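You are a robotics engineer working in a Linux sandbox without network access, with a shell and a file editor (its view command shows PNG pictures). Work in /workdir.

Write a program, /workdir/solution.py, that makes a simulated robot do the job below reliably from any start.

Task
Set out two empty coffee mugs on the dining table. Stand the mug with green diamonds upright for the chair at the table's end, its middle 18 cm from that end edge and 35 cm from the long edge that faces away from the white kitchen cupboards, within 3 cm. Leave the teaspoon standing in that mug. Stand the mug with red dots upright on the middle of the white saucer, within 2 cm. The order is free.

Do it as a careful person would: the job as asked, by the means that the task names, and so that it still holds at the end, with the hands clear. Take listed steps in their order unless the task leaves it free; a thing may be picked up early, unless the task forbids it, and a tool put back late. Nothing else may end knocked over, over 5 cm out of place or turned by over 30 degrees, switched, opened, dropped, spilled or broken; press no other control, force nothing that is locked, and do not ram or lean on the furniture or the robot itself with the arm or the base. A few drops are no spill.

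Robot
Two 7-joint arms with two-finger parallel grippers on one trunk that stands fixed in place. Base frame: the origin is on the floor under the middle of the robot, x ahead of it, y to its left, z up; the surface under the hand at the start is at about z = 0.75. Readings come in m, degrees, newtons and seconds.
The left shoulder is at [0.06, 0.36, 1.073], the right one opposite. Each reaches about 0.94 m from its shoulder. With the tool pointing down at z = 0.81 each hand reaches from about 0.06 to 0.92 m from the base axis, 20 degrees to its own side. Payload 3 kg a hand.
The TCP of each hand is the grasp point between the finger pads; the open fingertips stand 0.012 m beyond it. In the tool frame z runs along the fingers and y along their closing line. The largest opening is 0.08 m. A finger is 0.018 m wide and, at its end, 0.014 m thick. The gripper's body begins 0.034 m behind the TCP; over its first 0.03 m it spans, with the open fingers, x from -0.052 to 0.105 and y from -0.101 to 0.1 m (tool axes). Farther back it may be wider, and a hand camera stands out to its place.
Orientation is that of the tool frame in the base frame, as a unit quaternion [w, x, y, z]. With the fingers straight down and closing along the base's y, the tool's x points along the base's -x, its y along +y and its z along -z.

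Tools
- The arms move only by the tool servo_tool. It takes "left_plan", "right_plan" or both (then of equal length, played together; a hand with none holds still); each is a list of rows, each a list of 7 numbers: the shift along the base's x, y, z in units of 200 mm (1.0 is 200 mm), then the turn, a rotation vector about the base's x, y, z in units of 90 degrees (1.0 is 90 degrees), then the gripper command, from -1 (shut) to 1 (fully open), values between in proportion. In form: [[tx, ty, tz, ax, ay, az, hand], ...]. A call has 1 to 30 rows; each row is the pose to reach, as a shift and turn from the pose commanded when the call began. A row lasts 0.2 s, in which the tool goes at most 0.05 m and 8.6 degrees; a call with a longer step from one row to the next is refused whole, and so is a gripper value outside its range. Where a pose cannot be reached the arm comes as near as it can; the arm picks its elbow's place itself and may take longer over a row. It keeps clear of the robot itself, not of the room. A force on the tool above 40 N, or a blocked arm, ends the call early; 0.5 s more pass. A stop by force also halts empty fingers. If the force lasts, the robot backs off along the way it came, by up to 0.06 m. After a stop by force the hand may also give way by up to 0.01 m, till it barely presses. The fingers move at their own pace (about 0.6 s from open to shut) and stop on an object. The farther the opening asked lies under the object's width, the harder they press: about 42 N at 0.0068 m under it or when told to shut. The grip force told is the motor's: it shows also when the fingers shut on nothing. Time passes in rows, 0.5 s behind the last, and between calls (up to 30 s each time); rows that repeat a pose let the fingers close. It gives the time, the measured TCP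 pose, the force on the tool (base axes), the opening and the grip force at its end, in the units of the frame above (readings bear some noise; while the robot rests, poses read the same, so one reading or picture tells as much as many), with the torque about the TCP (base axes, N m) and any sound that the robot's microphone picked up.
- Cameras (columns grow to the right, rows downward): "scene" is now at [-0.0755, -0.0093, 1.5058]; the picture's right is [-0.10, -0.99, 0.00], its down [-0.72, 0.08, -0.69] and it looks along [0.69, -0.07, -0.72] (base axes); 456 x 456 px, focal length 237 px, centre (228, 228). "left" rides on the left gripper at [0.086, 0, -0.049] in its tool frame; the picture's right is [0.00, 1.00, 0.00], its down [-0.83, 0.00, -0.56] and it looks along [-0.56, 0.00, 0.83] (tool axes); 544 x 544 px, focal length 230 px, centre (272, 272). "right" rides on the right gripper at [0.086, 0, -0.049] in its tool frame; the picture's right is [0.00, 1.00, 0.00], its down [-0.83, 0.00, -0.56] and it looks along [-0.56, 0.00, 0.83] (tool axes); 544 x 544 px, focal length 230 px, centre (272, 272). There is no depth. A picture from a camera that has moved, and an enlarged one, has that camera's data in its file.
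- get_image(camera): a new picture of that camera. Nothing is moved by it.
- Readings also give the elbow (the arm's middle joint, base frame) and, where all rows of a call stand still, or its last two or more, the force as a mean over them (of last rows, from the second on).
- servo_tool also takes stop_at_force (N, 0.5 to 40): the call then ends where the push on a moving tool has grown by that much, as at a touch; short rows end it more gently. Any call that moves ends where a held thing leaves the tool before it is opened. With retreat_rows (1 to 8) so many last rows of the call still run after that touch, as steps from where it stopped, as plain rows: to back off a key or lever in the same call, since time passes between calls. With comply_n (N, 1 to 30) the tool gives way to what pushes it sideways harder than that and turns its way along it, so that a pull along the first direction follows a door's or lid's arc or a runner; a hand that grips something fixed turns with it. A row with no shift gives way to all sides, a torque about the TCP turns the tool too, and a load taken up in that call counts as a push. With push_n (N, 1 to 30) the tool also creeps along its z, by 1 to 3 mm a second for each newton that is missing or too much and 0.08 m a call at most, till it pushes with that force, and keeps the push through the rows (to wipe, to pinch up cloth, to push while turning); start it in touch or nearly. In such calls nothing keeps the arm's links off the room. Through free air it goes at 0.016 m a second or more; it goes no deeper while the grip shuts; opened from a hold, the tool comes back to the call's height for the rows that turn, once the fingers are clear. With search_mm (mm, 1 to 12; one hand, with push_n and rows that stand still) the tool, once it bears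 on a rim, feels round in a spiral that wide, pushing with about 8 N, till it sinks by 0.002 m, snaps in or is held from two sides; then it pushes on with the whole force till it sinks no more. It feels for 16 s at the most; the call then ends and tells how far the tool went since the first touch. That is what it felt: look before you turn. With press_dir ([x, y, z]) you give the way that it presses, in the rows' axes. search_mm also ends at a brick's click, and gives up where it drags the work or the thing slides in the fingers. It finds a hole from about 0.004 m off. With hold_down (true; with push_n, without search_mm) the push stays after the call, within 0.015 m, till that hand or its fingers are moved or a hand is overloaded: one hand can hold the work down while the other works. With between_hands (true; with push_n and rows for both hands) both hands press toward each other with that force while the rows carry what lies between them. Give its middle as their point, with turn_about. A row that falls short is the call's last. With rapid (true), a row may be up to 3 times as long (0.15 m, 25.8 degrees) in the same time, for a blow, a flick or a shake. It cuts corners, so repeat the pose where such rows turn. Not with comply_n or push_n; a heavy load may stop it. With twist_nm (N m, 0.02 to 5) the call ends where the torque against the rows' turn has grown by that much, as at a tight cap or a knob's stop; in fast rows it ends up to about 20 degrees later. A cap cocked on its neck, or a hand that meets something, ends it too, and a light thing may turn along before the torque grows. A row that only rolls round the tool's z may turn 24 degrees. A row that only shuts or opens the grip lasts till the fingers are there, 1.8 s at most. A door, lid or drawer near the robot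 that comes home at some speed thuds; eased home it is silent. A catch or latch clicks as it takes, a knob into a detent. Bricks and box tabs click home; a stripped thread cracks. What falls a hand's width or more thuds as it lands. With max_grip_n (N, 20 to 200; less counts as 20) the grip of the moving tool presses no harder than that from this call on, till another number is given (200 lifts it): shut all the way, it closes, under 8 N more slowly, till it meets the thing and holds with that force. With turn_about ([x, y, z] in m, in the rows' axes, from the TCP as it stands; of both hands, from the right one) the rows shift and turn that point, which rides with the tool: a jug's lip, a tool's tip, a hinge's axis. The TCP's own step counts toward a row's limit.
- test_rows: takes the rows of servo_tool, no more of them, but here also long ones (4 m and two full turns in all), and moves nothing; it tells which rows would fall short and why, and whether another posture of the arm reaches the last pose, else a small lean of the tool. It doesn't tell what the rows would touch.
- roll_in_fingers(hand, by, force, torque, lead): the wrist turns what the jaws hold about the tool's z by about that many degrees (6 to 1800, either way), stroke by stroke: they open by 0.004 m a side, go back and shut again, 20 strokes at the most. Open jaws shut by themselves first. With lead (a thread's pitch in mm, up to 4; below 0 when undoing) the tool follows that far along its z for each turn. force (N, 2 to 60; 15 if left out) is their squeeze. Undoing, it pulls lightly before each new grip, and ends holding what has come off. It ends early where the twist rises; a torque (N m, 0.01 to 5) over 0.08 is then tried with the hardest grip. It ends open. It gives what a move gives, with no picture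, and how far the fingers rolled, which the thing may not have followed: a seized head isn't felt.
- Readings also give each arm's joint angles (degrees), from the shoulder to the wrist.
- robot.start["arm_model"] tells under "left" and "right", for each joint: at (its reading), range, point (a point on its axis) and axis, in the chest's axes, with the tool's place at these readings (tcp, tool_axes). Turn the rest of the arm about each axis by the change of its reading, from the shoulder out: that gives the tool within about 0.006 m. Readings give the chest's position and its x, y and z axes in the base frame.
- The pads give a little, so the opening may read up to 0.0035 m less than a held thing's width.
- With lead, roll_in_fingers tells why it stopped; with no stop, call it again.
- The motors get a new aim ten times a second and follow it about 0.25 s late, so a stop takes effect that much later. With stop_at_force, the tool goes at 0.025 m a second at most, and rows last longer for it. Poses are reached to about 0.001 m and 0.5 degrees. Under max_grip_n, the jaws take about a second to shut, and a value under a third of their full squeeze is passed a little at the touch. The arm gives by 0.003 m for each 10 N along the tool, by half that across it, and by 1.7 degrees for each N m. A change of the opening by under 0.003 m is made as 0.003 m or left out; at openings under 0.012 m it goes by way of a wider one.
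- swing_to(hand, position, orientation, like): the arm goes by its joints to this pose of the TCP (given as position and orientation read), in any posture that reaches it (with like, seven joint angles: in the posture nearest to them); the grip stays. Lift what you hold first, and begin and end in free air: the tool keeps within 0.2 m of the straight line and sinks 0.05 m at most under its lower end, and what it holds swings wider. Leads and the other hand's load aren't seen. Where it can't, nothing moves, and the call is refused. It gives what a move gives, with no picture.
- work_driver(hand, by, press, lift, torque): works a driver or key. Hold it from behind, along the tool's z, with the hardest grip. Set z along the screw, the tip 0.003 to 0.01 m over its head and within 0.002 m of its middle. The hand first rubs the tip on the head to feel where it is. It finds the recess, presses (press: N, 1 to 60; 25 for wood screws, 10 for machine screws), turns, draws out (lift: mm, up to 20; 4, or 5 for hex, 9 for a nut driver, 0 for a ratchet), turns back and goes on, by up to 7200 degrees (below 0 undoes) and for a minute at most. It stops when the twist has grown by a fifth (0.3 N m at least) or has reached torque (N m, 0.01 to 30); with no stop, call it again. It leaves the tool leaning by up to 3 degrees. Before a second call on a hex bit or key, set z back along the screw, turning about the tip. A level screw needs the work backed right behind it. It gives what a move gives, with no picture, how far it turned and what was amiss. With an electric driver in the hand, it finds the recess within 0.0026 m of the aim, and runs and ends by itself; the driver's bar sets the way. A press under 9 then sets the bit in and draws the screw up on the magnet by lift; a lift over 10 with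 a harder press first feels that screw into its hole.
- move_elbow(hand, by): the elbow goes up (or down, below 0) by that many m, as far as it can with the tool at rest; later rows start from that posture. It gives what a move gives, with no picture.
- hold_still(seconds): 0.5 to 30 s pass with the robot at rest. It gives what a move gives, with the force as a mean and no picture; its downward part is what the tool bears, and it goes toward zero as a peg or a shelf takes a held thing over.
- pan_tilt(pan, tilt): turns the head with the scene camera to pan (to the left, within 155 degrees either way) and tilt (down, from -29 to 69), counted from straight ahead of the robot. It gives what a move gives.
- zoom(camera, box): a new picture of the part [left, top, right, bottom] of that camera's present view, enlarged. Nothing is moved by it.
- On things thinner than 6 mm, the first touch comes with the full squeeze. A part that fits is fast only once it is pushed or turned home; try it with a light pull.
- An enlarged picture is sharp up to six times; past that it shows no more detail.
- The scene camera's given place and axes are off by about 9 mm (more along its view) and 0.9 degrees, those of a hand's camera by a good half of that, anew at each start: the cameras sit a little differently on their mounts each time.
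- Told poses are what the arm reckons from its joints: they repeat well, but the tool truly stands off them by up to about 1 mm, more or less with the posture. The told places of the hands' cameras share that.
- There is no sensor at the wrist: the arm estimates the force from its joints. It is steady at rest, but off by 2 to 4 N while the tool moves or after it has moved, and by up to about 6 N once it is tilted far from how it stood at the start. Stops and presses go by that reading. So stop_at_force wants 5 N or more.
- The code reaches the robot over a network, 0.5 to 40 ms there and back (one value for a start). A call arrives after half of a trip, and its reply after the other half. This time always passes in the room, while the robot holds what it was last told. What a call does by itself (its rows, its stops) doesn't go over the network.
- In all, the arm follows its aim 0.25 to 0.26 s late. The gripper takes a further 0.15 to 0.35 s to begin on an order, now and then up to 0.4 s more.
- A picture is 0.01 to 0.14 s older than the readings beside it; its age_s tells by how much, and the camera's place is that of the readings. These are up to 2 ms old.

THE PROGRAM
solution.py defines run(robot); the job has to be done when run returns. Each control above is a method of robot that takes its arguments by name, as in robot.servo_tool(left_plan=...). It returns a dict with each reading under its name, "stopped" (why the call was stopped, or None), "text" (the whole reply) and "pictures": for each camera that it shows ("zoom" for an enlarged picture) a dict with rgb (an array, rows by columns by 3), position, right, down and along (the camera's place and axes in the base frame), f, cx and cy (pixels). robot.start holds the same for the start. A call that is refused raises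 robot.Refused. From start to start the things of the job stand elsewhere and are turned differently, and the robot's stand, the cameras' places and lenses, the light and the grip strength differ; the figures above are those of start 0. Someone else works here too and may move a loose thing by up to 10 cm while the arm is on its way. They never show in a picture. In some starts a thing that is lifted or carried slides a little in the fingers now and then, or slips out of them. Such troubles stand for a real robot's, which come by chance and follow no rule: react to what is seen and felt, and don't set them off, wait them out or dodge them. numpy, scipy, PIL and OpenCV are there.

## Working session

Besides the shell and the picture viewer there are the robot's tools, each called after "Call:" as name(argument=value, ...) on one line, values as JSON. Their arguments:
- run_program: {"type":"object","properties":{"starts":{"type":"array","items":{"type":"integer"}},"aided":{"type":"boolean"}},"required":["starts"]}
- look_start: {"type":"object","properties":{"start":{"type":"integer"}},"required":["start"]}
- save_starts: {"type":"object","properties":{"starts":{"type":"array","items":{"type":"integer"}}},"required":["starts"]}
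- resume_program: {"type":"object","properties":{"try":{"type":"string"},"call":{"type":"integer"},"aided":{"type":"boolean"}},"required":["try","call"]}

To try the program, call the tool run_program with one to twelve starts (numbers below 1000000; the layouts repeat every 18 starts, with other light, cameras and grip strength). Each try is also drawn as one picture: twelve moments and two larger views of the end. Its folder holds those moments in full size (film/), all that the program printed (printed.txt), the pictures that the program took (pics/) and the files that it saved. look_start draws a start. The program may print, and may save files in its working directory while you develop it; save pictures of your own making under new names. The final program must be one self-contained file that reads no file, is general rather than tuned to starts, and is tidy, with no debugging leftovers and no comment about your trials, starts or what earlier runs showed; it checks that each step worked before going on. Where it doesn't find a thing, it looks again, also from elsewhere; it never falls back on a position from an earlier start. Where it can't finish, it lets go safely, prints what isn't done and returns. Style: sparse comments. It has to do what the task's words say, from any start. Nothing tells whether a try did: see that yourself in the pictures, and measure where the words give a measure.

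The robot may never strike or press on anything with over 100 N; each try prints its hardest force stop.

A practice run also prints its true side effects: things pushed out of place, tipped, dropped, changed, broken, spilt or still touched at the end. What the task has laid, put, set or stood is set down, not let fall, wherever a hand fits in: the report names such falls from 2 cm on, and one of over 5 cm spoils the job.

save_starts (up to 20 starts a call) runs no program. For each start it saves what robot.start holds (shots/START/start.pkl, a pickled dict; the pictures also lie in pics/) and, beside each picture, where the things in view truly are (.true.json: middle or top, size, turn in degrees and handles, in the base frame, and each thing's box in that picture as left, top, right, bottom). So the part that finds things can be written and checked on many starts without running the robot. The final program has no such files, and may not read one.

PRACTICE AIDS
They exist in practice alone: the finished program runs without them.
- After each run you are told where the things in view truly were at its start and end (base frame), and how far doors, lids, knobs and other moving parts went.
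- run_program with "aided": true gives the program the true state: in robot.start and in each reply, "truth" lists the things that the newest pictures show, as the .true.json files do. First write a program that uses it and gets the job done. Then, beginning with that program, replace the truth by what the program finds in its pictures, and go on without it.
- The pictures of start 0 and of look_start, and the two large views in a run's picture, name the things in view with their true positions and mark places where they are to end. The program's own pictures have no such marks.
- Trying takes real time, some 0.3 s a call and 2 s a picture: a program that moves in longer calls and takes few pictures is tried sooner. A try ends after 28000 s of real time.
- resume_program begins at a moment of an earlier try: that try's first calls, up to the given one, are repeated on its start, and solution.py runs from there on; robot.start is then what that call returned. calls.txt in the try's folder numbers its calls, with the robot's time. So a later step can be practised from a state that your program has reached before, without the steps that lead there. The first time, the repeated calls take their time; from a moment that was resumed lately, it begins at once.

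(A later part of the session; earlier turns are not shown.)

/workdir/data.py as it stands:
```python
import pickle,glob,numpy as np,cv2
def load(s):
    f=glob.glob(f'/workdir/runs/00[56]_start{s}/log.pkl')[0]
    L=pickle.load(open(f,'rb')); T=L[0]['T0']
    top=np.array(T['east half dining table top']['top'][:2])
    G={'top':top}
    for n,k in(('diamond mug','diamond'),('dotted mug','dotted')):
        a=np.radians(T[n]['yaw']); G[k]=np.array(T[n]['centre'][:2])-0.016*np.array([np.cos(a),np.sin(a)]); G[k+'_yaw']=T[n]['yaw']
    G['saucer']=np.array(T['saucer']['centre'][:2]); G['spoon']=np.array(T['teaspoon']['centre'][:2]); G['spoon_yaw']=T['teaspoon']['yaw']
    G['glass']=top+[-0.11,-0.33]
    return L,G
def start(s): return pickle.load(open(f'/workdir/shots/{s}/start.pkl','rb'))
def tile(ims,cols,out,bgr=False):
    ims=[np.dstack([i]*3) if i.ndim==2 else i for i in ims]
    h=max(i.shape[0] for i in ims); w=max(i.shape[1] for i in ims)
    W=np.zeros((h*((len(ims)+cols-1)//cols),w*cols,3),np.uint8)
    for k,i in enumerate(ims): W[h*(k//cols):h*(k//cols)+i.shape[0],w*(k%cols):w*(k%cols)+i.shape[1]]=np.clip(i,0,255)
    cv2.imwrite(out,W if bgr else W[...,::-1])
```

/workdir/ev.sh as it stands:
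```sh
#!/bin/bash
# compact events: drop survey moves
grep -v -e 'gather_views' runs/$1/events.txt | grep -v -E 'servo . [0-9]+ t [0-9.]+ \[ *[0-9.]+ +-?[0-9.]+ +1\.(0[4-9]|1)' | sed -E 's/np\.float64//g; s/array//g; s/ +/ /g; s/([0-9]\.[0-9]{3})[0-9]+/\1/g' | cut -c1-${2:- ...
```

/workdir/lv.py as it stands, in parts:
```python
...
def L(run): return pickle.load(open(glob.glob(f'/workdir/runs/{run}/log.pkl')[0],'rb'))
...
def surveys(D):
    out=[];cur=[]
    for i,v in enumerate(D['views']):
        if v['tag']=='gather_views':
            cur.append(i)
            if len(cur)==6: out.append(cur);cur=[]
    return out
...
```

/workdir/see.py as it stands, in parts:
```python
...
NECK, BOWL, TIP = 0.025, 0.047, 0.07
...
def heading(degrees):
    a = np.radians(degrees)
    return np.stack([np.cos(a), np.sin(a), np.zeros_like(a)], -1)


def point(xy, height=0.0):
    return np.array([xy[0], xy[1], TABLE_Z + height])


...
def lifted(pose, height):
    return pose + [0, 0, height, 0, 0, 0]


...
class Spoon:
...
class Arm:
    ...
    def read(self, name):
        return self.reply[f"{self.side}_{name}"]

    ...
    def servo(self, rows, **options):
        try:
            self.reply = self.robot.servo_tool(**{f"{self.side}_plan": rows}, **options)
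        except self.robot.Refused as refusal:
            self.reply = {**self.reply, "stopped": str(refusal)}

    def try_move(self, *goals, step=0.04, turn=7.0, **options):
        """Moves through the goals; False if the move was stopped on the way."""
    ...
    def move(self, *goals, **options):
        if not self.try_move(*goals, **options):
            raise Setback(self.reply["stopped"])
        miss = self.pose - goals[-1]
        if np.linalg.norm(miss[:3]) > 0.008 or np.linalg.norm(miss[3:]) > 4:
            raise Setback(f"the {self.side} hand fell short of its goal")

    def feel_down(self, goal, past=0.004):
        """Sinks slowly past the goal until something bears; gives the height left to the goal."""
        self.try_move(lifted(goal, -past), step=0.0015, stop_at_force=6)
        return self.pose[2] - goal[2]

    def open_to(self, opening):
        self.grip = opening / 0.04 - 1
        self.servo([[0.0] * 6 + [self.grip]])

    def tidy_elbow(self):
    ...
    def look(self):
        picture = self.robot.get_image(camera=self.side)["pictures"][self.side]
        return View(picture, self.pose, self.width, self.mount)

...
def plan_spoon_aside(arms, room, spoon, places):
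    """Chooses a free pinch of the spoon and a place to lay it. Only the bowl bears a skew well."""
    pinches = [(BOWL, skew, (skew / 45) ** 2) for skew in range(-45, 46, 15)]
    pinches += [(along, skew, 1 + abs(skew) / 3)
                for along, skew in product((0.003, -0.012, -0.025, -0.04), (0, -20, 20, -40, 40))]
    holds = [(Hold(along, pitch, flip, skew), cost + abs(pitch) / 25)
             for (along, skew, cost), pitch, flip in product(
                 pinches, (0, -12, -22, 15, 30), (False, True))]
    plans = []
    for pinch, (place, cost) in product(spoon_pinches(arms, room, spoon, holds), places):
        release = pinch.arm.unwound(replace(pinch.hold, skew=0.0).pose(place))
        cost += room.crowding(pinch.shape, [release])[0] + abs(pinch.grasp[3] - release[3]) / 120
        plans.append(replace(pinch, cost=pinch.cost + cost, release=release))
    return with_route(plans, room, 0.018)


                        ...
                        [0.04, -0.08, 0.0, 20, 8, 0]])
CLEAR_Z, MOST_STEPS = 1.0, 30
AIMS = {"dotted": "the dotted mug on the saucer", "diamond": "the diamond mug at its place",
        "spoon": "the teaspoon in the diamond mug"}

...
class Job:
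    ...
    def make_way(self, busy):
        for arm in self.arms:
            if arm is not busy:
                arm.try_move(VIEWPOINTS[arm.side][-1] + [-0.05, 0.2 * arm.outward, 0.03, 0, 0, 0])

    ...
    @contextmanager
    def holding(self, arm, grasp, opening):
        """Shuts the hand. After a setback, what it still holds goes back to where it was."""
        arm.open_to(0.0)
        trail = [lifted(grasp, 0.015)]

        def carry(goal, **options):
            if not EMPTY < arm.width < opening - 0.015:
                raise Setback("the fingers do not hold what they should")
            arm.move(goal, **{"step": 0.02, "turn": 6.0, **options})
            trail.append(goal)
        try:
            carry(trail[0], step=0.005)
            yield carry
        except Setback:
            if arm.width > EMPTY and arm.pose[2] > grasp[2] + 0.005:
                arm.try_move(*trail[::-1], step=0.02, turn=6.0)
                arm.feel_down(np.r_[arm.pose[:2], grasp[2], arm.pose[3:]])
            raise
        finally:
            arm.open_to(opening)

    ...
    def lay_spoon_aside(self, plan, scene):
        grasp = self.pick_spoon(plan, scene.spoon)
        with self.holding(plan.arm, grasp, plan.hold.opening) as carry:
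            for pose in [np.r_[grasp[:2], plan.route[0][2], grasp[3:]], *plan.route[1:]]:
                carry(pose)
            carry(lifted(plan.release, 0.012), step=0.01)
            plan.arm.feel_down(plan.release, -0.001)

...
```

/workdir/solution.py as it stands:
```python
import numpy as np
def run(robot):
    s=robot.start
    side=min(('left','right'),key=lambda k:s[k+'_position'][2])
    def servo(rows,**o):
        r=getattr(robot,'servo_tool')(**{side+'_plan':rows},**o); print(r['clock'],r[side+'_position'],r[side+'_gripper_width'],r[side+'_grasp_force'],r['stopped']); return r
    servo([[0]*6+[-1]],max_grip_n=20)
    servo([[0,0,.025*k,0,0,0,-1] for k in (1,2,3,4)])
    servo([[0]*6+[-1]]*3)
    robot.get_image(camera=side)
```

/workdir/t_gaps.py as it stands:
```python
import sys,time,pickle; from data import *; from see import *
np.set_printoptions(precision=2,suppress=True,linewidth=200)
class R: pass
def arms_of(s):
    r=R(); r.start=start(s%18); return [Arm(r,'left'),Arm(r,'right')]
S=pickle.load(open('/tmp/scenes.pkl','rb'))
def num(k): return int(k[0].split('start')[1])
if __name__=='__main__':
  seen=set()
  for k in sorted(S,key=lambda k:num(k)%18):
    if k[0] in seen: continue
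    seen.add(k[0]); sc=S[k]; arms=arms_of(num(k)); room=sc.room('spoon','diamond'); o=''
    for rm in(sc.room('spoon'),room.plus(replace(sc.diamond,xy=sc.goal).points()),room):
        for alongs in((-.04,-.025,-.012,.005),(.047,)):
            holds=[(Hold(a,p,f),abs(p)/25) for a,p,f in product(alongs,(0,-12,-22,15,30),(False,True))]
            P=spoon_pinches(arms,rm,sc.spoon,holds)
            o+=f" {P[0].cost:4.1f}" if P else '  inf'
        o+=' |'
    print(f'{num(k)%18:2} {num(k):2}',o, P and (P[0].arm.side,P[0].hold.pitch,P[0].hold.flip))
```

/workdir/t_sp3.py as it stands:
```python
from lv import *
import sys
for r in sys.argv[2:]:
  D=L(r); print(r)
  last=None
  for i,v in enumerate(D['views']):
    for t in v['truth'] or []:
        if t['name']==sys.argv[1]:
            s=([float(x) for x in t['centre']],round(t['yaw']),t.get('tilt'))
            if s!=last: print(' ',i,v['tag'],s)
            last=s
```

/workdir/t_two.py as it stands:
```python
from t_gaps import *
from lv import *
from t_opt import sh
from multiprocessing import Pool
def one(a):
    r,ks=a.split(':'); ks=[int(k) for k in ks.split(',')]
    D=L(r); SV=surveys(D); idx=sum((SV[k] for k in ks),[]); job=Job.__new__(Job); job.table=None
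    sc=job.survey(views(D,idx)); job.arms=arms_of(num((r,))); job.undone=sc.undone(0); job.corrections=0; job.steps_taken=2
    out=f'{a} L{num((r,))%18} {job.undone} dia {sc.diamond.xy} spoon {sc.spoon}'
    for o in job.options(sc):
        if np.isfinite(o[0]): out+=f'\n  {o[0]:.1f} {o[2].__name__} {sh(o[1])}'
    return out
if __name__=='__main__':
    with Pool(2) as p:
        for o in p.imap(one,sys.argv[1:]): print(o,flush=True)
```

Call:
resume_program(try="023_start322", call=111, aided=true)

```text
start 322: the program ran to its end; ended at 239 s after 4 calls; force stops 0; side effects: none; picture: runs/025_start322/film.png
truly, at the start (base frame, m): diamond mug middle [0.623, -0.266, 0.794], turned 0.0 degrees; east half dining table top top [0.96, 0.25, 0.75], turned -90.0 degrees; teaspoon middle [0.718, -0.047, 0.757], turned 74.0 degrees; dotted mug middle [0.729, 0.11, 0.794], turned 90.0 degrees; saucer middle [0.502, 0.038, 0.761], turned 63.0 degrees
truly, at the end (base frame, m): diamond mug middle [0.763, -0.267, 0.794], turned -1.0 degrees; teaspoon middle [0.657, 0.0, 0.757], turned -8.0 degrees; dotted mug middle [0.505, 0.046, 0.802], turned 82.0 degrees; saucer middle [0.502, 0.038, 0.761], turned 63.0 degrees; drinking glass middle [0.85, -0.08, 0.795], turned -90.0 degrees; kitchen scale middle [0.9, 0.1, 0.759], turned -90.0 degrees; cardamom bun middle [0.939, -0.277, 0.775]; soda bottle middle [1.056, -0.112, 0.873], turned -100.0 degrees; ground coffee jar middle [1.02, 0.229, 0.795], turned -90.0 degrees; bun basket middle [0.98, -0.3, 0.774], turned -90.0 degrees; drinking glass middle [0.75, 0.4, 0.795], turned -90.0 degrees; cardamom bun middle [1.019, -0.279, 0.775]; coffee bean jar middle [1.13, 0.069, 0.795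], turned -90.0 degrees; spruce mug middle [0.902, 0.366, 0.794], turned -120.0 degrees; soda maker head middle [1.044, -0.11, 1.047], slid to 0.0002 (shut 0.0, open 0.052); cardamom bun middle [0.978, -0.345, 0.774]
truly, parts that move: candle lighter igniter slides from 0 (shut) to 3 (open) mm: -0 at the start, -0 to -0 on the way, -0 at the end; candle lighter gas slider slides from 0 (shut) to 12 (open) mm: 0 at the start, 0 to 0 on the way, 0 at the end; kitchen scale tare button slides from 0 (shut) to 2 (open) mm: -0 at the start, -0 to -0 on the way, -0 at the end; soda maker head slides from 0 (shut) to 52 (open) mm: 0.2 at the start, 0.2 to 0.2 on the way, 0.2 at the end
236.5 [0.7339, 0.0007, 0.7657] 0.0 30.6 None
237.8 [0.734, 0.001, 0.7846] 0.0 30.5 None
238.9 [0.734, 0.0009, 0.7857] 0.0 30.2 None
```

Call:
resume_program(try="020_start100", call=83, aided=true)

```text
start 100: the program ran to its end; ended at 189 s after 4 calls; force stops 0; side effects: none; picture: runs/026_start100/film.png
truly, at the start (base frame, m): diamond mug middle [0.627, -0.265, 0.794], turned 0.0 degrees; east half dining table top top [1.01, 0.25, 0.75], turned -90.0 degrees; teaspoon middle [0.78, -0.08, 0.757], turned -90.0 degrees; dotted mug middle [0.731, 0.145, 0.794], turned 90.0 degrees; saucer middle [0.52, 0.034, 0.761], turned 159.0 degrees
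truly, at the end (base frame, m): diamond mug middle [0.814, -0.274, 0.794], turned -3.0 degrees; east half dining table top top [1.01, 0.25, 0.75], turned -90.0 degrees; teaspoon middle [0.705, -0.102, 0.757], turned -9.0 degrees; dotted mug middle [0.527, 0.041, 0.802], turned 82.0 degrees; saucer middle [0.52, 0.034, 0.761], turned 159.0 degrees; drinking glass middle [0.9, -0.08, 0.795], turned -90.0 degrees; cardamom bun middle [0.989, -0.277, 0.775]; kitchen scale middle [0.95, 0.1, 0.759], turned -90.0 degrees; bun basket middle [1.03, -0.3, 0.774], turned -90.0 degrees; cardamom bun middle [1.069, -0.279, 0.775]; cardamom bun middle [1.028, -0.345, 0.774]; soda bottle middle [1.106, -0.112, 0.873], turned -100.0 degrees; soda maker head middle [1.094, -0.11, 1.047], slid to 0.0002 (shut 0.0, open 0.052); candle lighter igniter middle [0.799, 0.572, 0.889], slid to -0.0 (shut 0.0, open 0.003); coffee bean jar middle [1.18, 0.069, 0.795], turned -90.0 degrees
truly, parts that move: candle lighter igniter slides from 0 (shut) to 3 (open) mm: -0 at the start, -0 to -0 on the way, -0 at the end; candle lighter gas slider slides from 0 (shut) to 12 (open) mm: 0 at the start, 0 to 0 on the way, 0 at the end; kitchen scale tare button slides from 0 (shut) to 2 (open) mm: -0 at the start, -0 to -0 on the way, -0 at the end; soda maker head slides from 0 (shut) to 52 (open) mm: 0.2 at the start, 0.2 to 0.2 on the way, 0.2 at the end; soda maker gas button slides from 0 (shut) to 8 (open) mm: -0 at the start, -0 to -0 on the way, -0 at the end
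186.6 [0.7825, -0.128, 0.7655] 0.0 9.4 None
187.9 [0.7829, -0.1276, 0.7852] 0.0 8.8 None
189.1 [0.7829, -0.1276, 0.785] 0.0 9.3 None
```

Call:
resume_program(try="021_start102", call=110, aided=true)

```text
start 102: the program ran to its end; ended at 263 s after 4 calls; force stops 0; side effects: none; picture: runs/027_start102/film.png
truly, at the start (base frame, m): diamond mug middle [0.512, -0.206, 0.794], turned 0.0 degrees; east half dining table top top [1.01, 0.3, 0.75], turned -90.0 degrees; teaspoon middle [0.79, 0.002, 0.757], turned 99.0 degrees; dotted mug middle [0.723, 0.155, 0.794], turned 90.0 degrees; saucer middle [0.521, 0.23, 0.761], turned 119.0 degrees
truly, at the end (base frame, m): diamond mug middle [0.815, -0.222, 0.794], turned -9.0 degrees; east half dining table top top [1.01, 0.3, 0.75], turned -90.0 degrees; teaspoon middle [0.715, 0.001, 0.757], turned 32.0 degrees; dotted mug middle [0.511, 0.234, 0.802], turned 103.0 degrees; saucer middle [0.521, 0.23, 0.761], turned 119.0 degrees; kitchen scale tare button middle [0.864, 0.095, 0.769], slid to -0.0 (shut 0.0, open 0.002); drinking glass middle [0.9, -0.03, 0.795], turned -90.0 degrees; kitchen scale middle [0.95, 0.15, 0.759], turned -90.0 degrees; cardamom bun middle [0.989, -0.227, 0.775]; soda bottle middle [1.106, -0.062, 0.873], turned -100.0 degrees; ground coffee jar middle [1.07, 0.279, 0.795], turned -90.0 degrees; bun basket middle [1.03, -0.25, 0.774], turned -90.0 degrees; cardamom bun middle [1.069, -0.229, 0.775]; drinking glass middle [0.8, 0.45, 0.795], turned -90.0 degrees; coffee bean jar middle [1.18, 0.119, 0.795], turned -90.0 degrees; spruce mug middle [0.952, 0.416, 0.794], turned -120.0 degrees
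truly, parts that move: candle lighter igniter slides from 0 (shut) to 3 (open) mm: -0 at the start, -0 to -0 on the way, -0 at the end; candle lighter gas slider slides from 0 (shut) to 12 (open) mm: 0 at the start, 0 to 0 on the way, 0 at the end; kitchen scale tare button slides from 0 (shut) to 2 (open) mm: -0 at the start, -0 to -0 on the way, -0 at the end; soda maker head slides from 0 (shut) to 52 (open) mm: 0.2 at the start, 0.2 to 0.2 on the way, 0.2 at the end; soda maker gas button slides from 0 (shut) to 8 (open) mm: -0 at the start, -0 to -0 on the way, -0 at the end
260.8 [0.7856, 0.0494, 0.7656] 0.0 2.3 None
262.1 [0.7859, 0.0494, 0.7852] 0.0 2.5 None
263.2 [0.7857, 0.0495, 0.7849] 0.0 2.6 None
```

```bash
cd /workdir && python3 - <<'E'
def sub(p,a,b):
    p='src/'+p; s=open(p).read(); assert s.count(a)==1,(p,a,s.count(a)); open(p,'w').write(s.replace(a,b))
sub('c_move.py','''    def open_to(self, opening):
        self.grip = opening / 0.04 - 1
        self.servo([[0.0] * 6 + [self.grip]])
''','''    def open_to(self, opening, **options):
        self.grip = opening / 0.04 - 1
        self.servo([[0.0] * 6 + [self.grip]], **options)
''')
sub('e_job.py','''    def holding(self, arm, grasp, opening):''','''    def holding(self, arm, grasp, opening, squeeze=FIRM):''')
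sub('e_job.py','''        arm.open_to(0.0)
''','''        arm.open_to(0.0, max_grip_n=squeeze)
''')
sub('e_job.py','''CLEAR_Z, MOST_STEPS = 1.0, 30
''','''CLEAR_Z, MOST_STEPS = 1.0, 30
GENTLE, FIRM = 20, 200
''')
sub('e_job.py','''        with self.holding(plan.arm, grasp, plan.hold.opening) as carry:
''','''        squeeze = GENTLE if plan.hold.along > NECK else FIRM  # a hard squeeze can fling the bowl
        with self.holding(plan.arm, grasp, plan.hold.opening, squeeze) as carry:
''')
sub('d_plan.py','''cost + abs(pitch) / 25)''','''cost + abs(pitch) / 25 + (skew * pitch / 400) ** 2)''')
E
./build.sh; awk 'length>100' see.py; time python3 t_two.py 024_start322:4 020_start100:2 020_start94:3,4 021_start102:3,4 021_start106:2 018_start58:2 | grep -v move_diamond
```

```text
024_start322:4 L16 ['spoon'] dia [ 0.75 -0.27] spoon Spoon(xy=array([ 0.72, -0.05]), yaw=np.float64(72.75))
  9.5 lay_spoon_aside r y28>-60 p-12 s47 k-45 l0.018 to[ 0.62 -0.24] leap 0.09
020_start100:2 L10 ['spoon'] dia [ 0.8  -0.28] spoon Spoon(xy=array([ 0.78, -0.08]), yaw=np.float64(270.75))
  9.2 lay_spoon_aside r y61>80 p-12 s47 k-30 l0.018 to[ 0.67 -0.17] leap 0.09
020_start94:3,4 L4 ['spoon'] dia [ 0.74 -0.23] spoon Spoon(xy=array([ 0.75, -0.06]), yaw=np.float64(95.25))
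  12.5 lay_spoon_aside r y-55>80 p0 s47 k30 l0.018 to[ 0.55 -0.29] leap 0.09
021_start102:3,4 L12 ['spoon'] dia [ 0.8  -0.22] spoon Spoon(xy=array([0.79, 0.01]), yaw=np.float64(96.75))
  9.2 lay_spoon_aside l y-98>-240 p-12 s47 k-15 l0.018 to[ 0.66 -0.04] leap 0.09
021_start106:2 L16 ['spoon'] dia [ 0.75 -0.27] spoon Spoon(xy=array([ 0.72, -0.05]), yaw=np.float64(72.75))
  9.3 lay_spoon_aside r y28>-60 p0 s47 k-45 l0.018 to[ 0.62 -0.24] leap 0.09
018_start58:2 L4 ['spoon'] dia [ 0.75 -0.22] spoon Spoon(xy=array([ 0.74, -0.06]), yaw=np.float64(94.5))
  33.3 lay_spoon_aside r y124>-60 p15 s47 k30 l0.125 to[ 0.58 -0.28] leap 0.09
real	2m19.821s
user	4m3.487s
sys	0m1.539s
```

Call:
run_program(starts=[340,342,346,352,354,355,327,333], aided=true)

```text
start 340: the program ran to its end; ended at 473 s after 203 calls; force stops 0; side effects: none; picture: runs/028_start340/film.png
truly, at the start (base frame, m): diamond mug middle [0.623, -0.266, 0.794], turned 0.0 degrees; east half dining table top top [0.96, 0.25, 0.75], turned -90.0 degrees; teaspoon middle [0.718, -0.047, 0.757], turned 74.0 degrees; dotted mug middle [0.729, 0.11, 0.794], turned 90.0 degrees; saucer middle [0.502, 0.038, 0.761], turned 63.0 degrees; kitchen scale tare button middle [0.814, 0.045, 0.769], slid to -0.0 (shut 0.0, open 0.002)
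truly, at the end (base frame, m): diamond mug middle [0.765, -0.27, 0.794], turned -2.0 degrees; east half dining table top top [0.96, 0.25, 0.75], turned -90.0 degrees; teaspoon middle [0.736, -0.243, 0.823], turned -51.0 degrees; dotted mug middle [0.505, 0.044, 0.802], turned 82.0 degrees; saucer middle [0.502, 0.038, 0.761], turned 63.0 degrees; drinking glass middle [0.75, 0.4, 0.795], turned -90.0 degrees
truly, parts that move: kitchen scale tare button slides from 0 (shut) to 2 (open) mm: -0 at the start, -0 to -0 on the way, -0 at the end; candle lighter igniter slides from 0 (shut) to 3 (open) mm: -0 at the start, -0 to -0 on the way, -0 at the end; candle lighter gas slider slides from 0 (shut) to 12 (open) mm: 0 at the start, 0 to 0 on the way, 0 at the end; soda maker head slides from 0 (shut) to 52 (open) mm: 0.2 at the start, 0.2 to 0.2 on the way, 0.2 at the end
dotte 0l; diamo 0r; lay_s 7r; Looking again: stopped in row 3 (right hand): the held thing left the tool; the commanded pose is now the measured one
lay_s 2l; stand 1r; Done.

start 342: the program ran to its end; ended at 692 s after 281 calls; force stops 0; side effects: none; picture: runs/028_start342/film.png
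truly, at the start (base frame, m): diamond mug middle [0.584, -0.192, 0.794], turned 0.0 degrees; east half dining table top top [0.96, 0.35, 0.75], turned -90.0 degrees; teaspoon middle [0.753, -0.03, 0.757], turned -77.0 degrees; dotted mug middle [0.67, 0.207, 0.794], turned 90.0 degrees; saucer middle [0.579, 0.038, 0.761], turned -63.0 degrees; kitchen scale tare button middle [0.814, 0.145, 0.769], slid to -0.0 (shut 0.0, open 0.002); drinking glass middle [0.85, 0.02, 0.795], turned -90.0 degrees; kitchen scale middle [0.9, 0.2, 0.759], turned -90.0 degrees; drinking glass middle [0.75, 0.5, 0.795], turned -90.0 degrees
truly, at the end (base frame, m): diamond mug middle [0.763, -0.169, 0.794], turned 1.0 degrees; east half dining table top top [0.96, 0.35, 0.75], turned -90.0 degrees; teaspoon middle [0.743, -0.142, 0.824], turned -81.0 degrees; dotted mug middle [0.583, 0.048, 0.802], turned 82.0 degrees; saucer middle [0.579, 0.038, 0.761], turned -63.0 degrees; drinking glass middle [0.75, 0.5, 0.795], turned -90.0 degrees
truly, parts that move: kitchen scale tare button slides from 0 (shut) to 2 (open) mm: -0 at the start, -0 to -0 on the way, -0 at the end; soda maker head slides from 0 (shut) to 52 (open) mm: 0.2 at the start, 0.2 to 0.2 on the way, 0.2 at the end; candle lighter igniter slides from 0 (shut) to 3 (open) mm: -0 at the start, -0 to -0 on the way, -0 at the end; candle lighter gas slider slides from 0 (shut) to 12 (open) mm: 0 at the start, 0 to 0 on the way, 0 at the end
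dotte 0l; diamo 0l; lay_s 4r; diamo 0r; lay_s 3l; stand 2r; Looking again: the spoon has turned in the fingers
stand 6r; Done.

start 346: the program ran to its end; ended at 643 s after 269 calls; force stops 0; side effects: none; picture: runs/028_start346/film.png
truly, at the start (base frame, m): diamond mug middle [0.544, -0.145, 0.794], turned 0.0 degrees; east half dining table top top [0.96, 0.3, 0.75], turned -90.0 degrees; teaspoon middle [0.745, -0.056, 0.757], turned 96.0 degrees; dotted mug middle [0.738, 0.131, 0.794], turned 90.0 degrees; saucer middle [0.535, 0.027, 0.761], turned 14.0 degrees; kitchen scale tare button middle [0.814, 0.095, 0.769], slid to -0.0 (shut 0.0, open 0.002)
truly, at the end (base frame, m): diamond mug middle [0.758, -0.219, 0.794], turned 8.0 degrees; east half dining table top top [0.96, 0.3, 0.75], turned -90.0 degrees; teaspoon middle [0.737, -0.192, 0.824], turned -78.0 degrees; dotted mug middle [0.508, 0.033, 0.802], turned 85.0 degrees; saucer middle [0.512, 0.021, 0.761], turned 8.0 degrees; drinking glass middle [0.75, 0.45, 0.795], turned -90.0 degrees; candle lighter igniter middle [0.749, 0.622, 0.889], slid to -0.0 (shut 0.0, open 0.003)
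truly, parts that move: kitchen scale tare button slides from 0 (shut) to 2 (open) mm: -0 at the start, -0 to -0 on the way, -0 at the end; candle lighter gas slider slides from 0 (shut) to 12 (open) mm: 0 at the start, 0 to 0 on the way, 0 at the end; candle lighter igniter slides from 0 (shut) to 3 (open) mm: -0 at the start, -0 to -0 on the way, -0 at the end; soda maker head slides from 0 (shut) to 52 (open) mm: 0.2 at the start, 0.2 to 0.2 on the way, 0.2 at the end
dotte 1l; Looking again: the saucer is not where it was seen
dotte 0l; diamo 0r; lay_s 8r; lay_s 3l; Looking again: the spoon is not where it was seen
lay_s 4l; stand 1r; Done.

start 352: the program ran to its end; ended at 511 s after 217 calls; force stops 0; side effects: none; picture: runs/028_start352/film.png
truly, at the start (base frame, m): diamond mug middle [0.627, -0.265, 0.794], turned 0.0 degrees; east half dining table top top [1.01, 0.25, 0.75], turned -90.0 degrees; teaspoon middle [0.78, -0.08, 0.757], turned -90.0 degrees; dotted mug middle [0.731, 0.145, 0.794], turned 90.0 degrees; saucer middle [0.52, 0.034, 0.761], turned 159.0 degrees; kitchen scale tare button middle [0.864, 0.045, 0.769], slid to -0.0 (shut 0.0, open 0.002); drinking glass middle [0.9, -0.08, 0.795], turned -90.0 degrees; drinking glass middle [0.8, 0.4, 0.795], turned -90.0 degrees; kitchen scale middle [0.95, 0.1, 0.759], turned -90.0 degrees
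truly, at the end (base frame, m): diamond mug middle [0.816, -0.266, 0.794], turned -2.0 degrees; east half dining table top top [1.01, 0.25, 0.75], turned -90.0 degrees; teaspoon middle [0.801, -0.237, 0.823], turned -83.0 degrees; dotted mug middle [0.524, 0.042, 0.802], turned 85.0 degrees; saucer middle [0.52, 0.034, 0.761], turned 159.0 degrees
truly, parts that move: kitchen scale tare button slides from 0 (shut) to 2 (open) mm: -0 at the start, -0 to -0 on the way, -0 at the end; candle lighter gas slider slides from 0 (shut) to 12 (open) mm: 0 at the start, 0 to 0 on the way, 0 at the end; candle lighter igniter slides from 0 (shut) to 3 (open) mm: -0 at the start, -0 to -0 on the way, -0 at the end; soda maker head slides from 0 (shut) to 52 (open) mm: 0.2 at the start, 0.2 to 0.2 on the way, 0.2 at the end; soda maker gas button slides from 0 (shut) to 8 (open) mm: -0 at the start, -0 to -0 on the way, -0 at the end
dotte 0l; diamo 0r; diamo 0r; lay_s 3r; stand 2r; Done.

start 354: the program ran to its end; ended at 403 s after 153 calls; force stops 0; side effects: none; picture: runs/028_start354/film.png
truly, at the start (base frame, m): diamond mug middle [0.512, -0.206, 0.794], turned 0.0 degrees; east half dining table top top [1.01, 0.3, 0.75], turned -90.0 degrees; teaspoon middle [0.79, 0.002, 0.757], turned 99.0 degrees; dotted mug middle [0.723, 0.155, 0.794], turned 90.0 degrees; saucer middle [0.521, 0.23, 0.761], turned 119.0 degrees
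truly, at the end (base frame, m): diamond mug middle [0.813, -0.221, 0.794], turned -3.0 degrees; east half dining table top top [1.01, 0.3, 0.75], turned -90.0 degrees; teaspoon middle [0.818, 0.087, 0.757], turned 97.0 degrees; dotted mug middle [0.526, 0.236, 0.802], turned 82.0 degrees; saucer middle [0.521, 0.23, 0.761], turned 119.0 degrees
truly, parts that move: candle lighter igniter slides from 0 (shut) to 3 (open) mm: -0 at the start, -0 to -0 on the way, -0 at the end; candle lighter gas slider slides from 0 (shut) to 12 (open) mm: 0 at the start, 0 to 0 on the way, 0 at the end; kitchen scale tare button slides from 0 (shut) to 2 (open) mm: -0 at the start, -0 to -0 on the way, -0 at the end; soda maker head slides from 0 (shut) to 52 (open) mm: 0.2 at the start, 0.2 to 0.2 on the way, 0.2 at the end; soda maker gas button slides from 0 (shut) to 8 (open) mm: -0 at the start, -0 to -0 on the way, -0 at the end
dotte 0l; diamo 0r; lay_s 8l; Looking again: the spoon is not where it was seen
Giving up: no free way was found
Not done: the teaspoon in the diamond mug

start 355: the program ran to its end; ended at 392 s after 171 calls; force stops 0; side effects: none; picture: runs/028_start355/film.png
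truly, at the start (base frame, m): diamond mug middle [0.574, -0.126, 0.794], turned 0.0 degrees; east half dining table top top [0.91, 0.35, 0.75], turned -90.0 degrees; teaspoon middle [0.7, 0.103, 0.757], turned 87.0 degrees; dotted mug middle [0.631, 0.262, 0.794], turned 90.0 degrees; saucer middle [0.481, 0.064, 0.761], turned -170.0 degrees; kitchen scale tare button middle [0.764, 0.145, 0.769], slid to -0.0 (shut 0.0, open 0.002); drinking glass middle [0.7, 0.5, 0.795], turned -90.0 degrees
truly, at the end (base frame, m): diamond mug middle [0.71, -0.173, 0.794], turned 1.0 degrees; east half dining table top top [0.91, 0.35, 0.75], turned -90.0 degrees; teaspoon middle [0.679, -0.147, 0.823], turned -58.0 degrees; dotted mug middle [0.486, 0.073, 0.802], turned 82.0 degrees; saucer middle [0.481, 0.064, 0.761], turned -170.0 degrees; drinking glass middle [0.7, 0.5, 0.795], turned -90.0 degrees
truly, parts that move: kitchen scale tare button slides from 0 (shut) to 2 (open) mm: -0 at the start, -0 to -0 on the way, -0 at the end; candle lighter igniter slides from 0 (shut) to 3 (open) mm: -0 at the start, -0 to -0 on the way, -0 at the end; candle lighter gas slider slides from 0 (shut) to 12 (open) mm: 0 at the start, 0 to 0 on the way, 0 at the end; soda maker head slides from 0 (shut) to 52 (open) mm: 0.2 at the start, 0.2 to 0.2 on the way, 0.2 at the end; soda maker gas button slides from 0 (shut) to 8 (open) mm: -0 at the start, -0 to -0 on the way, -0 at the end
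dotte 0l; diamo 0r; lay_s 19l; stand 1r; Done.

start 327: the program ran to its end; ended at 467 s after 231 calls; force stops 0; side effects: none; picture: runs/028_start327/film.png
truly, at the start (base frame, m): diamond mug middle [0.663, -0.161, 0.794], turned 0.0 degrees; east half dining table top top [0.96, 0.3, 0.75], turned -90.0 degrees; teaspoon middle [0.77, -0.077, 0.757], turned 80.0 degrees; dotted mug middle [0.703, 0.086, 0.794], turned 90.0 degrees; saucer middle [0.483, 0.064, 0.761], turned 140.0 degrees; kitchen scale tare button middle [0.814, 0.095, 0.769], slid to -0.0 (shut 0.0, open 0.002)
truly, at the end (base frame, m): diamond mug middle [0.76, -0.222, 0.794], turned -10.0 degrees; east half dining table top top [0.96, 0.3, 0.75], turned -90.0 degrees; teaspoon middle [0.729, -0.194, 0.823], turned -65.0 degrees; dotted mug middle [0.489, 0.07, 0.802], turned 83.0 degrees; saucer middle [0.483, 0.064, 0.761], turned 140.0 degrees; drinking glass middle [0.75, 0.45, 0.795], turned -90.0 degrees
truly, parts that move: kitchen scale tare button slides from 0 (shut) to 2 (open) mm: -0 at the start, -0 to -0 on the way, -0 at the end; candle lighter igniter slides from 0 (shut) to 3 (open) mm: -0 at the start, -0 to -0 on the way, -0 at the end; candle lighter gas slider slides from 0 (shut) to 12 (open) mm: 0 at the start, 0 to 0 on the way, 0 at the end; soda maker head slides from 0 (shut) to 52 (open) mm: 0.2 at the start, 0.2 to 0.2 on the way, 0.2 at the end; soda maker gas button slides from 0 (shut) to 8 (open) mm: -0 at the start, -0 to -0 on the way, -0 at the end
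dotte 0l; diamo 0r; IMP a mug was not found standing; lay_s 5r; IMP a mug was not found standing; diamo 0r; stand 1r; Done.

start 333: the program ran to its end; ended at 581 s after 267 calls; force stops 0; side effects: none; picture: runs/028_start333/film.png
truly, at the start (base frame, m): diamond mug middle [0.695, -0.079, 0.794], turned 0.0 degrees; east half dining table top top [1.01, 0.35, 0.75], turned -90.0 degrees; teaspoon middle [0.819, 0.002, 0.757], turned 77.0 degrees; dotted mug middle [0.754, 0.323, 0.794], turned 90.0 degrees; saucer middle [0.622, 0.091, 0.761], turned -28.0 degrees; drinking glass middle [0.9, 0.02, 0.795], turned -90.0 degrees
truly, at the end (base frame, m): diamond mug middle [0.809, -0.174, 0.794], turned 1.0 degrees; east half dining table top top [1.01, 0.35, 0.75], turned -90.0 degrees; teaspoon middle [0.788, -0.146, 0.823], turned -83.0 degrees; dotted mug middle [0.619, 0.102, 0.802], turned 84.0 degrees; saucer middle [0.622, 0.091, 0.761], turned -28.0 degrees
truly, parts that move: candle lighter igniter slides from 0 (shut) to 3 (open) mm: -0 at the start, -0 to -0 on the way, -0 at the end; candle lighter gas slider slides from 0 (shut) to 12 (open) mm: 0 at the start, 0 to 0 on the way, 0 at the end; kitchen scale tare button slides from 0 (shut) to 2 (open) mm: -0 at the start, -0 to -0 on the way, -0 at the end; soda maker head slides from 0 (shut) to 52 (open) mm: 0.2 at the start, 0.2 to 0.2 on the way, 0.2 at the end
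dotte 0l; Looking again: the mug is not where it was seen
dotte 1l; diamo 0r; dotte 0l; lay_s 11r; diamo 0r; stand 2r; Done.
```

```bash
cd /workdir; ./ev.sh 028_start354 200 | grep -E "SURVEY|STEP|SETB|IMPA|find_spoon|fit_spoon" | tail -14; python3 t_sp3.py teaspoon 028_start354; cat t_m2.py; python3 - <<'E'
import sys; sys.path.insert(0,'/workdir')
from lv import *
D=L('028_start354'); SV=surveys(D); print(SV)
tile([D['views'][i]['pic']['rgb'] for i in SV[-3]],3,'/tmp/m.png')
E
```

```text
find_spoon Spoon(xy=([ 0.791, -0.001]), yaw=(98.25)) 2.1s
SURVEY 6 ['spoon'] err [ 0. -9.] 9 [-7. -0.] 9
find_spoon Spoon(xy=([ 0.79 , -0.007]), yaw=(97.5)) 3.1s
SURVEY 12 ['spoon'] err [ 0. -9.] 9 [-8. -0.] 8
STEP lay_spoon_aside
fit_spoon (Spoon(xy=([0.79 , 0.001]), yaw=(99.75)), 0.511) 0.0s
fit_spoon (Spoon(xy=([ 0.798, -0.019]), yaw=(94.5)), 0.254) 0.0s
SETBACK the spoon is not where it was seen
find_spoon Spoon(xy=([0.817, 0.085]), yaw=(96.0)) 2.2s
SURVEY 6 ['spoon'] err [ 1. -9.] 9 [-8. -0.] 8
find_spoon Spoon(xy=([0.817, 0.085]), yaw=(96.0)) 3.3s
SURVEY 12 ['spoon'] err [ 0. -9.] 9 [-7. -0.] 9
find_spoon Spoon(xy=([0.817, 0.085]), yaw=(96.75)) 5.7s
SURVEY 18 ['spoon'] err [ 0. -9.] 9 [-7. 1.] 9
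028_start354
  0 gather_views ([0.79, 0.002, 0.757], 99, 0)
  36 pick ([0.818, 0.087, 0.757], 97, 5)
from t_gaps import *
from lv import *
def px(p): return (int((0.45-p[1])*650),int((1.05-p[0])*650))
def draw(clouds,table,spots=(),places=(),plan=None):
    im=np.zeros((470,600,3),np.uint8)
    G=lattice(np.arange(0.3,1.05,0.01),np.arange(-.5,.45,.01))
    for g in G[table.inset(G)>0]: cv2.circle(im,px(g),4,(45,35,25),-1)
    P=np.vstack(clouds); P=P[np.argsort(P[:,2])]
    col=cv2.applyColorMap(np.clip((P[:,2]-.75)/0.2*255+30,0,255).astype(np.uint8)[:,None],cv2.COLORMAP_JET)[:,0][:,::-1]
    for p,c in zip(P,col): cv2.circle(im,px(p),2,c.tolist(),-1)
    for s,c in places:
        b=point(s.xy)+0.02*heading(s.yaw); cv2.line(im,px(s.xy),px(b),(255,255,255) if c<3 else (120,120,120),1); cv2.circle(im,px(s.xy),2,(255,255,255))
    for s in spots: cv2.circle(im,px(s),26,(0,255,0))
    if plan and plan.arm:
        for pose in plan.route:
            for p in placed(plan.shape,pose): cv2.circle(im,px(p),0,(255,0,255))
    return im
if __name__=='__main__':
  o=[]
  for a in sys.argv[1:]:
    r,k=a.split(':'); D=L(r); job=Job.__new__(Job); job.table=None
    sc=job.survey(views(D,surveys(D)[int(k)])); arms=arms_of(num((r,))); final=replace(sc.diamond,xy=sc.goal)
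    room=sc.room('spoon','diamond'); pl=open_places(arms,room,sc.spoon,final)
    d=plan_spoon_aside(arms,room,sc.spoon,pl); print(a,d.cost,d.hold)
    im=draw([sc.room().tree.data],sc.table,free_spots(sc.room('diamond'),sc.diamond.xy,sc.spoon.xy),pl,d); cv2.drawMarker(im,px(sc.goal),(255,255,0)); o.append(im)
  tile(o,2,'/tmp/m.png')
[[0, 1, 2, 3, 4, 5], [9, 10, 11, 12, 13, 14], [15, 16, 17, 18, 19, 20], [23, 24, 25, 26, 27, 28], [29, 30, 31, 32, 33, 34], [37, 38, 39, 40, 41, 42], [43, 44, 45, 46, 47, 48], [49, 50, 51, 52, 53, 54]]
```

View /tmp/m.png

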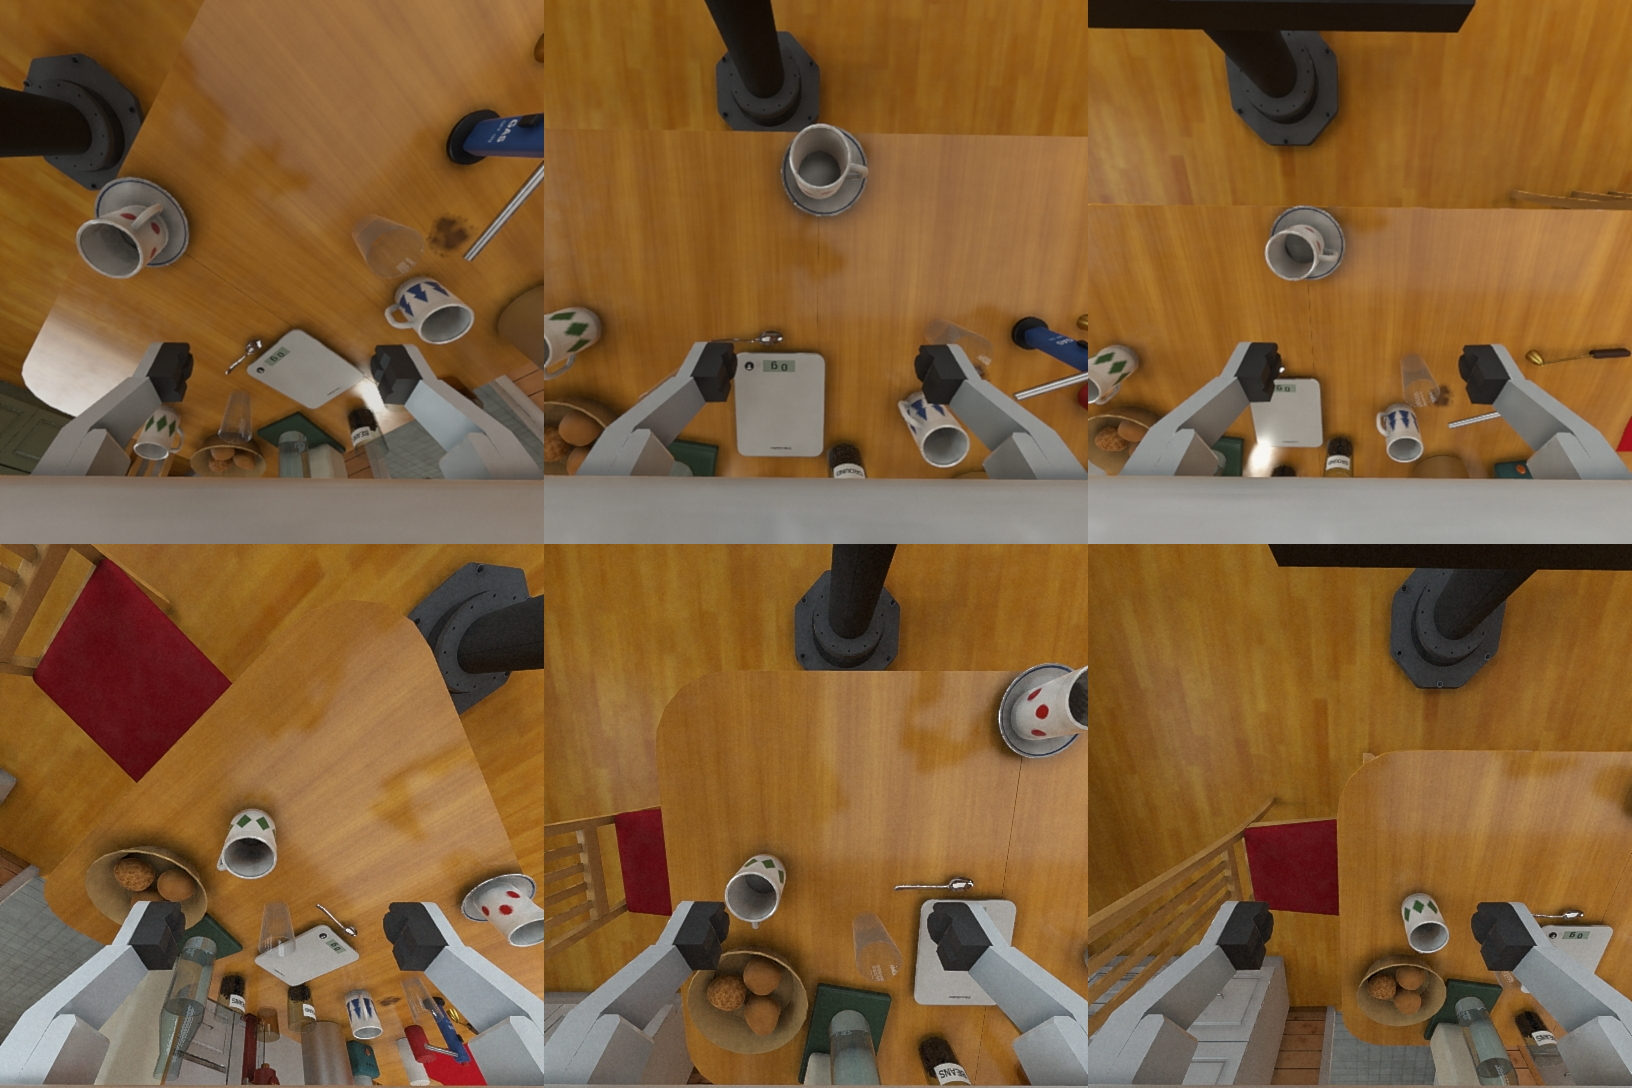

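```bash
cd /workdir && tail -3 runs/028_start354/calls.txt && cat > /tmp/exp.py <<'E'

def run(robot):
    np.set_printoptions(precision=4,suppress=True)
    job=Job(robot); arm=job.arms[0]; job.make_way(arm)
    sp=Spoon(np.array([0.817,0.085]),96.0)
    g=np.array([*(point(sp.xy,0.009+0.012)+BOWL*heading(sp.yaw)),0,0,0])
    arm.grip=-1.0
    arm.move(lifted(g,0.2),lifted(g,0.1)); arm.look()
    arm.move(lifted(g,0.012),step=0.01,stop_at_force=8); arm.look()
    print('left',arm.feel_down(g,0.008),arm.read('ft_force'),arm.reply['stopped'])
    e=arm.pose+[-0.1,0,0,0,0,0]
    print(arm.try_move(e,step=0.005),arm.pose,arm.read('ft_force')); arm.look()
    arm.move(lifted(arm.pose,0.06),step=0.01); arm.look()
E
cat see.py /tmp/exp.py > solution.py
```

```text
151 371.4 s get_image
152 372.8 s servo_tool
153 402.6 s swing_to
```

Call:
resume_program(try="028_start354", call=153, aided=true)

```text
start 354: the program ran to its end; ended at 421 s after 10 calls; force stops 0; side effects: none; picture: runs/029_start354/film.png
truly, at the start (base frame, m): diamond mug middle [0.512, -0.206, 0.794], turned 0.0 degrees; east half dining table top top [1.01, 0.3, 0.75], turned -90.0 degrees; teaspoon middle [0.79, 0.002, 0.757], turned 99.0 degrees; dotted mug middle [0.723, 0.155, 0.794], turned 90.0 degrees; saucer middle [0.521, 0.23, 0.761], turned 119.0 degrees
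truly, at the end (base frame, m): diamond mug middle [0.813, -0.221, 0.794], turned -3.0 degrees; east half dining table top top [1.01, 0.3, 0.75], turned -90.0 degrees; teaspoon middle [0.814, 0.087, 0.757], turned 96.0 degrees; dotted mug middle [0.526, 0.236, 0.802], turned 82.0 degrees; saucer middle [0.521, 0.23, 0.761], turned 119.0 degrees; kitchen scale tare button middle [0.864, 0.095, 0.769], slid to -0.0 (shut 0.0, open 0.002); kitchen scale middle [0.95, 0.15, 0.759], turned -90.0 degrees; drinking glass middle [0.9, -0.03, 0.795], turned -90.0 degrees; drinking glass middle [0.8, 0.45, 0.795], turned -90.0 degrees; spruce mug middle [0.952, 0.416, 0.794], turned -120.0 degrees; ground coffee jar middle [1.07, 0.279, 0.795], turned -90.0 degrees; soda bottle middle [1.106, -0.062, 0.873], turned -100.0 degrees
truly, parts that move: candle lighter igniter slides from 0 (shut) to 3 (open) mm: -0 at the start, -0 to -0 on the way, -0 at the end; candle lighter gas slider slides from 0 (shut) to 12 (open) mm: 0 at the start, 0 to 0 on the way, 0 at the end; kitchen scale tare button slides from 0 (shut) to 2 (open) mm: -0 at the start, -0 to -0 on the way, -0 at the end; soda maker head slides from 0 (shut) to 52 (open) mm: 0.2 at the start, 0.2 to 0.2 on the way, 0.2 at the end; soda maker gas button slides from 0 (shut) to 8 (open) mm: -0 at the start, -0 to -0 on the way, -0 at the end
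left 0.0011999999999999789 [-0.2, 0.2, 0.9] stopped in row 11 (left hand): the force on the tool changed by as much as was asked; the commanded pose now lies on the row's line, as far along as the tool got
True [ 0.7122  0.1317  0.7713  0.0003 -0.1146  0.3438] [0.1, -0.5, -1.1]
```

```bash
cd /workdir && sed -i 's/arm.try_move(e,step=0.005)/arm.try_move(arm.pose,arm.pose,arm.pose,arm.pose,e,step=0.005,push_n=6)/' /tmp/exp.py && cat see.py /tmp/exp.py > solution.py
```

```text
(no output)
```

Call:
resume_program(try="028_start354", call=153, aided=true)

```text
start 354: the program ran to its end; ended at 423 s after 11 calls; force stops 0; side effects: none; picture: runs/030_start354/film.png
truly, at the start (base frame, m): diamond mug middle [0.512, -0.206, 0.794], turned 0.0 degrees; east half dining table top top [1.01, 0.3, 0.75], turned -90.0 degrees; teaspoon middle [0.79, 0.002, 0.757], turned 99.0 degrees; dotted mug middle [0.723, 0.155, 0.794], turned 90.0 degrees; saucer middle [0.521, 0.23, 0.761], turned 119.0 degrees
truly, at the end (base frame, m): diamond mug middle [0.813, -0.221, 0.794], turned -3.0 degrees; east half dining table top top [1.01, 0.3, 0.75], turned -90.0 degrees; teaspoon middle [0.715, 0.086, 0.757], turned 93.0 degrees; dotted mug middle [0.526, 0.236, 0.802], turned 82.0 degrees; saucer middle [0.521, 0.23, 0.761], turned 119.0 degrees; kitchen scale tare button middle [0.864, 0.095, 0.769], slid to -0.0 (shut 0.0, open 0.002); kitchen scale middle [0.95, 0.15, 0.759], turned -90.0 degrees; drinking glass middle [0.9, -0.03, 0.795], turned -90.0 degrees; drinking glass middle [0.8, 0.45, 0.795], turned -90.0 degrees; spruce mug middle [0.952, 0.416, 0.794], turned -120.0 degrees; ground coffee jar middle [1.07, 0.279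, 0.795], turned -90.0 degrees; soda bottle middle [1.106, -0.062, 0.873], turned -100.0 degrees
truly, parts that move: kitchen scale tare button slides from 0 (shut) to 2 (open) mm: -0 at the start, -0 to -0 on the way, -0 at the end; soda maker head slides from 0 (shut) to 52 (open) mm: 0.2 at the start, 0.2 to 0.2 on the way, 0.2 at the end
left 0.0010999999999999899 [-0.2, 0.0, 1.4] stopped in row 10 (left hand): the force on the tool changed by as much as was asked; the commanded pose now lies on the row's line, as far along as the tool got
True [ 0.713   0.131   0.7707 -0.0005  0.2292  0.2292] [2.5, -0.8, 4.8]
```

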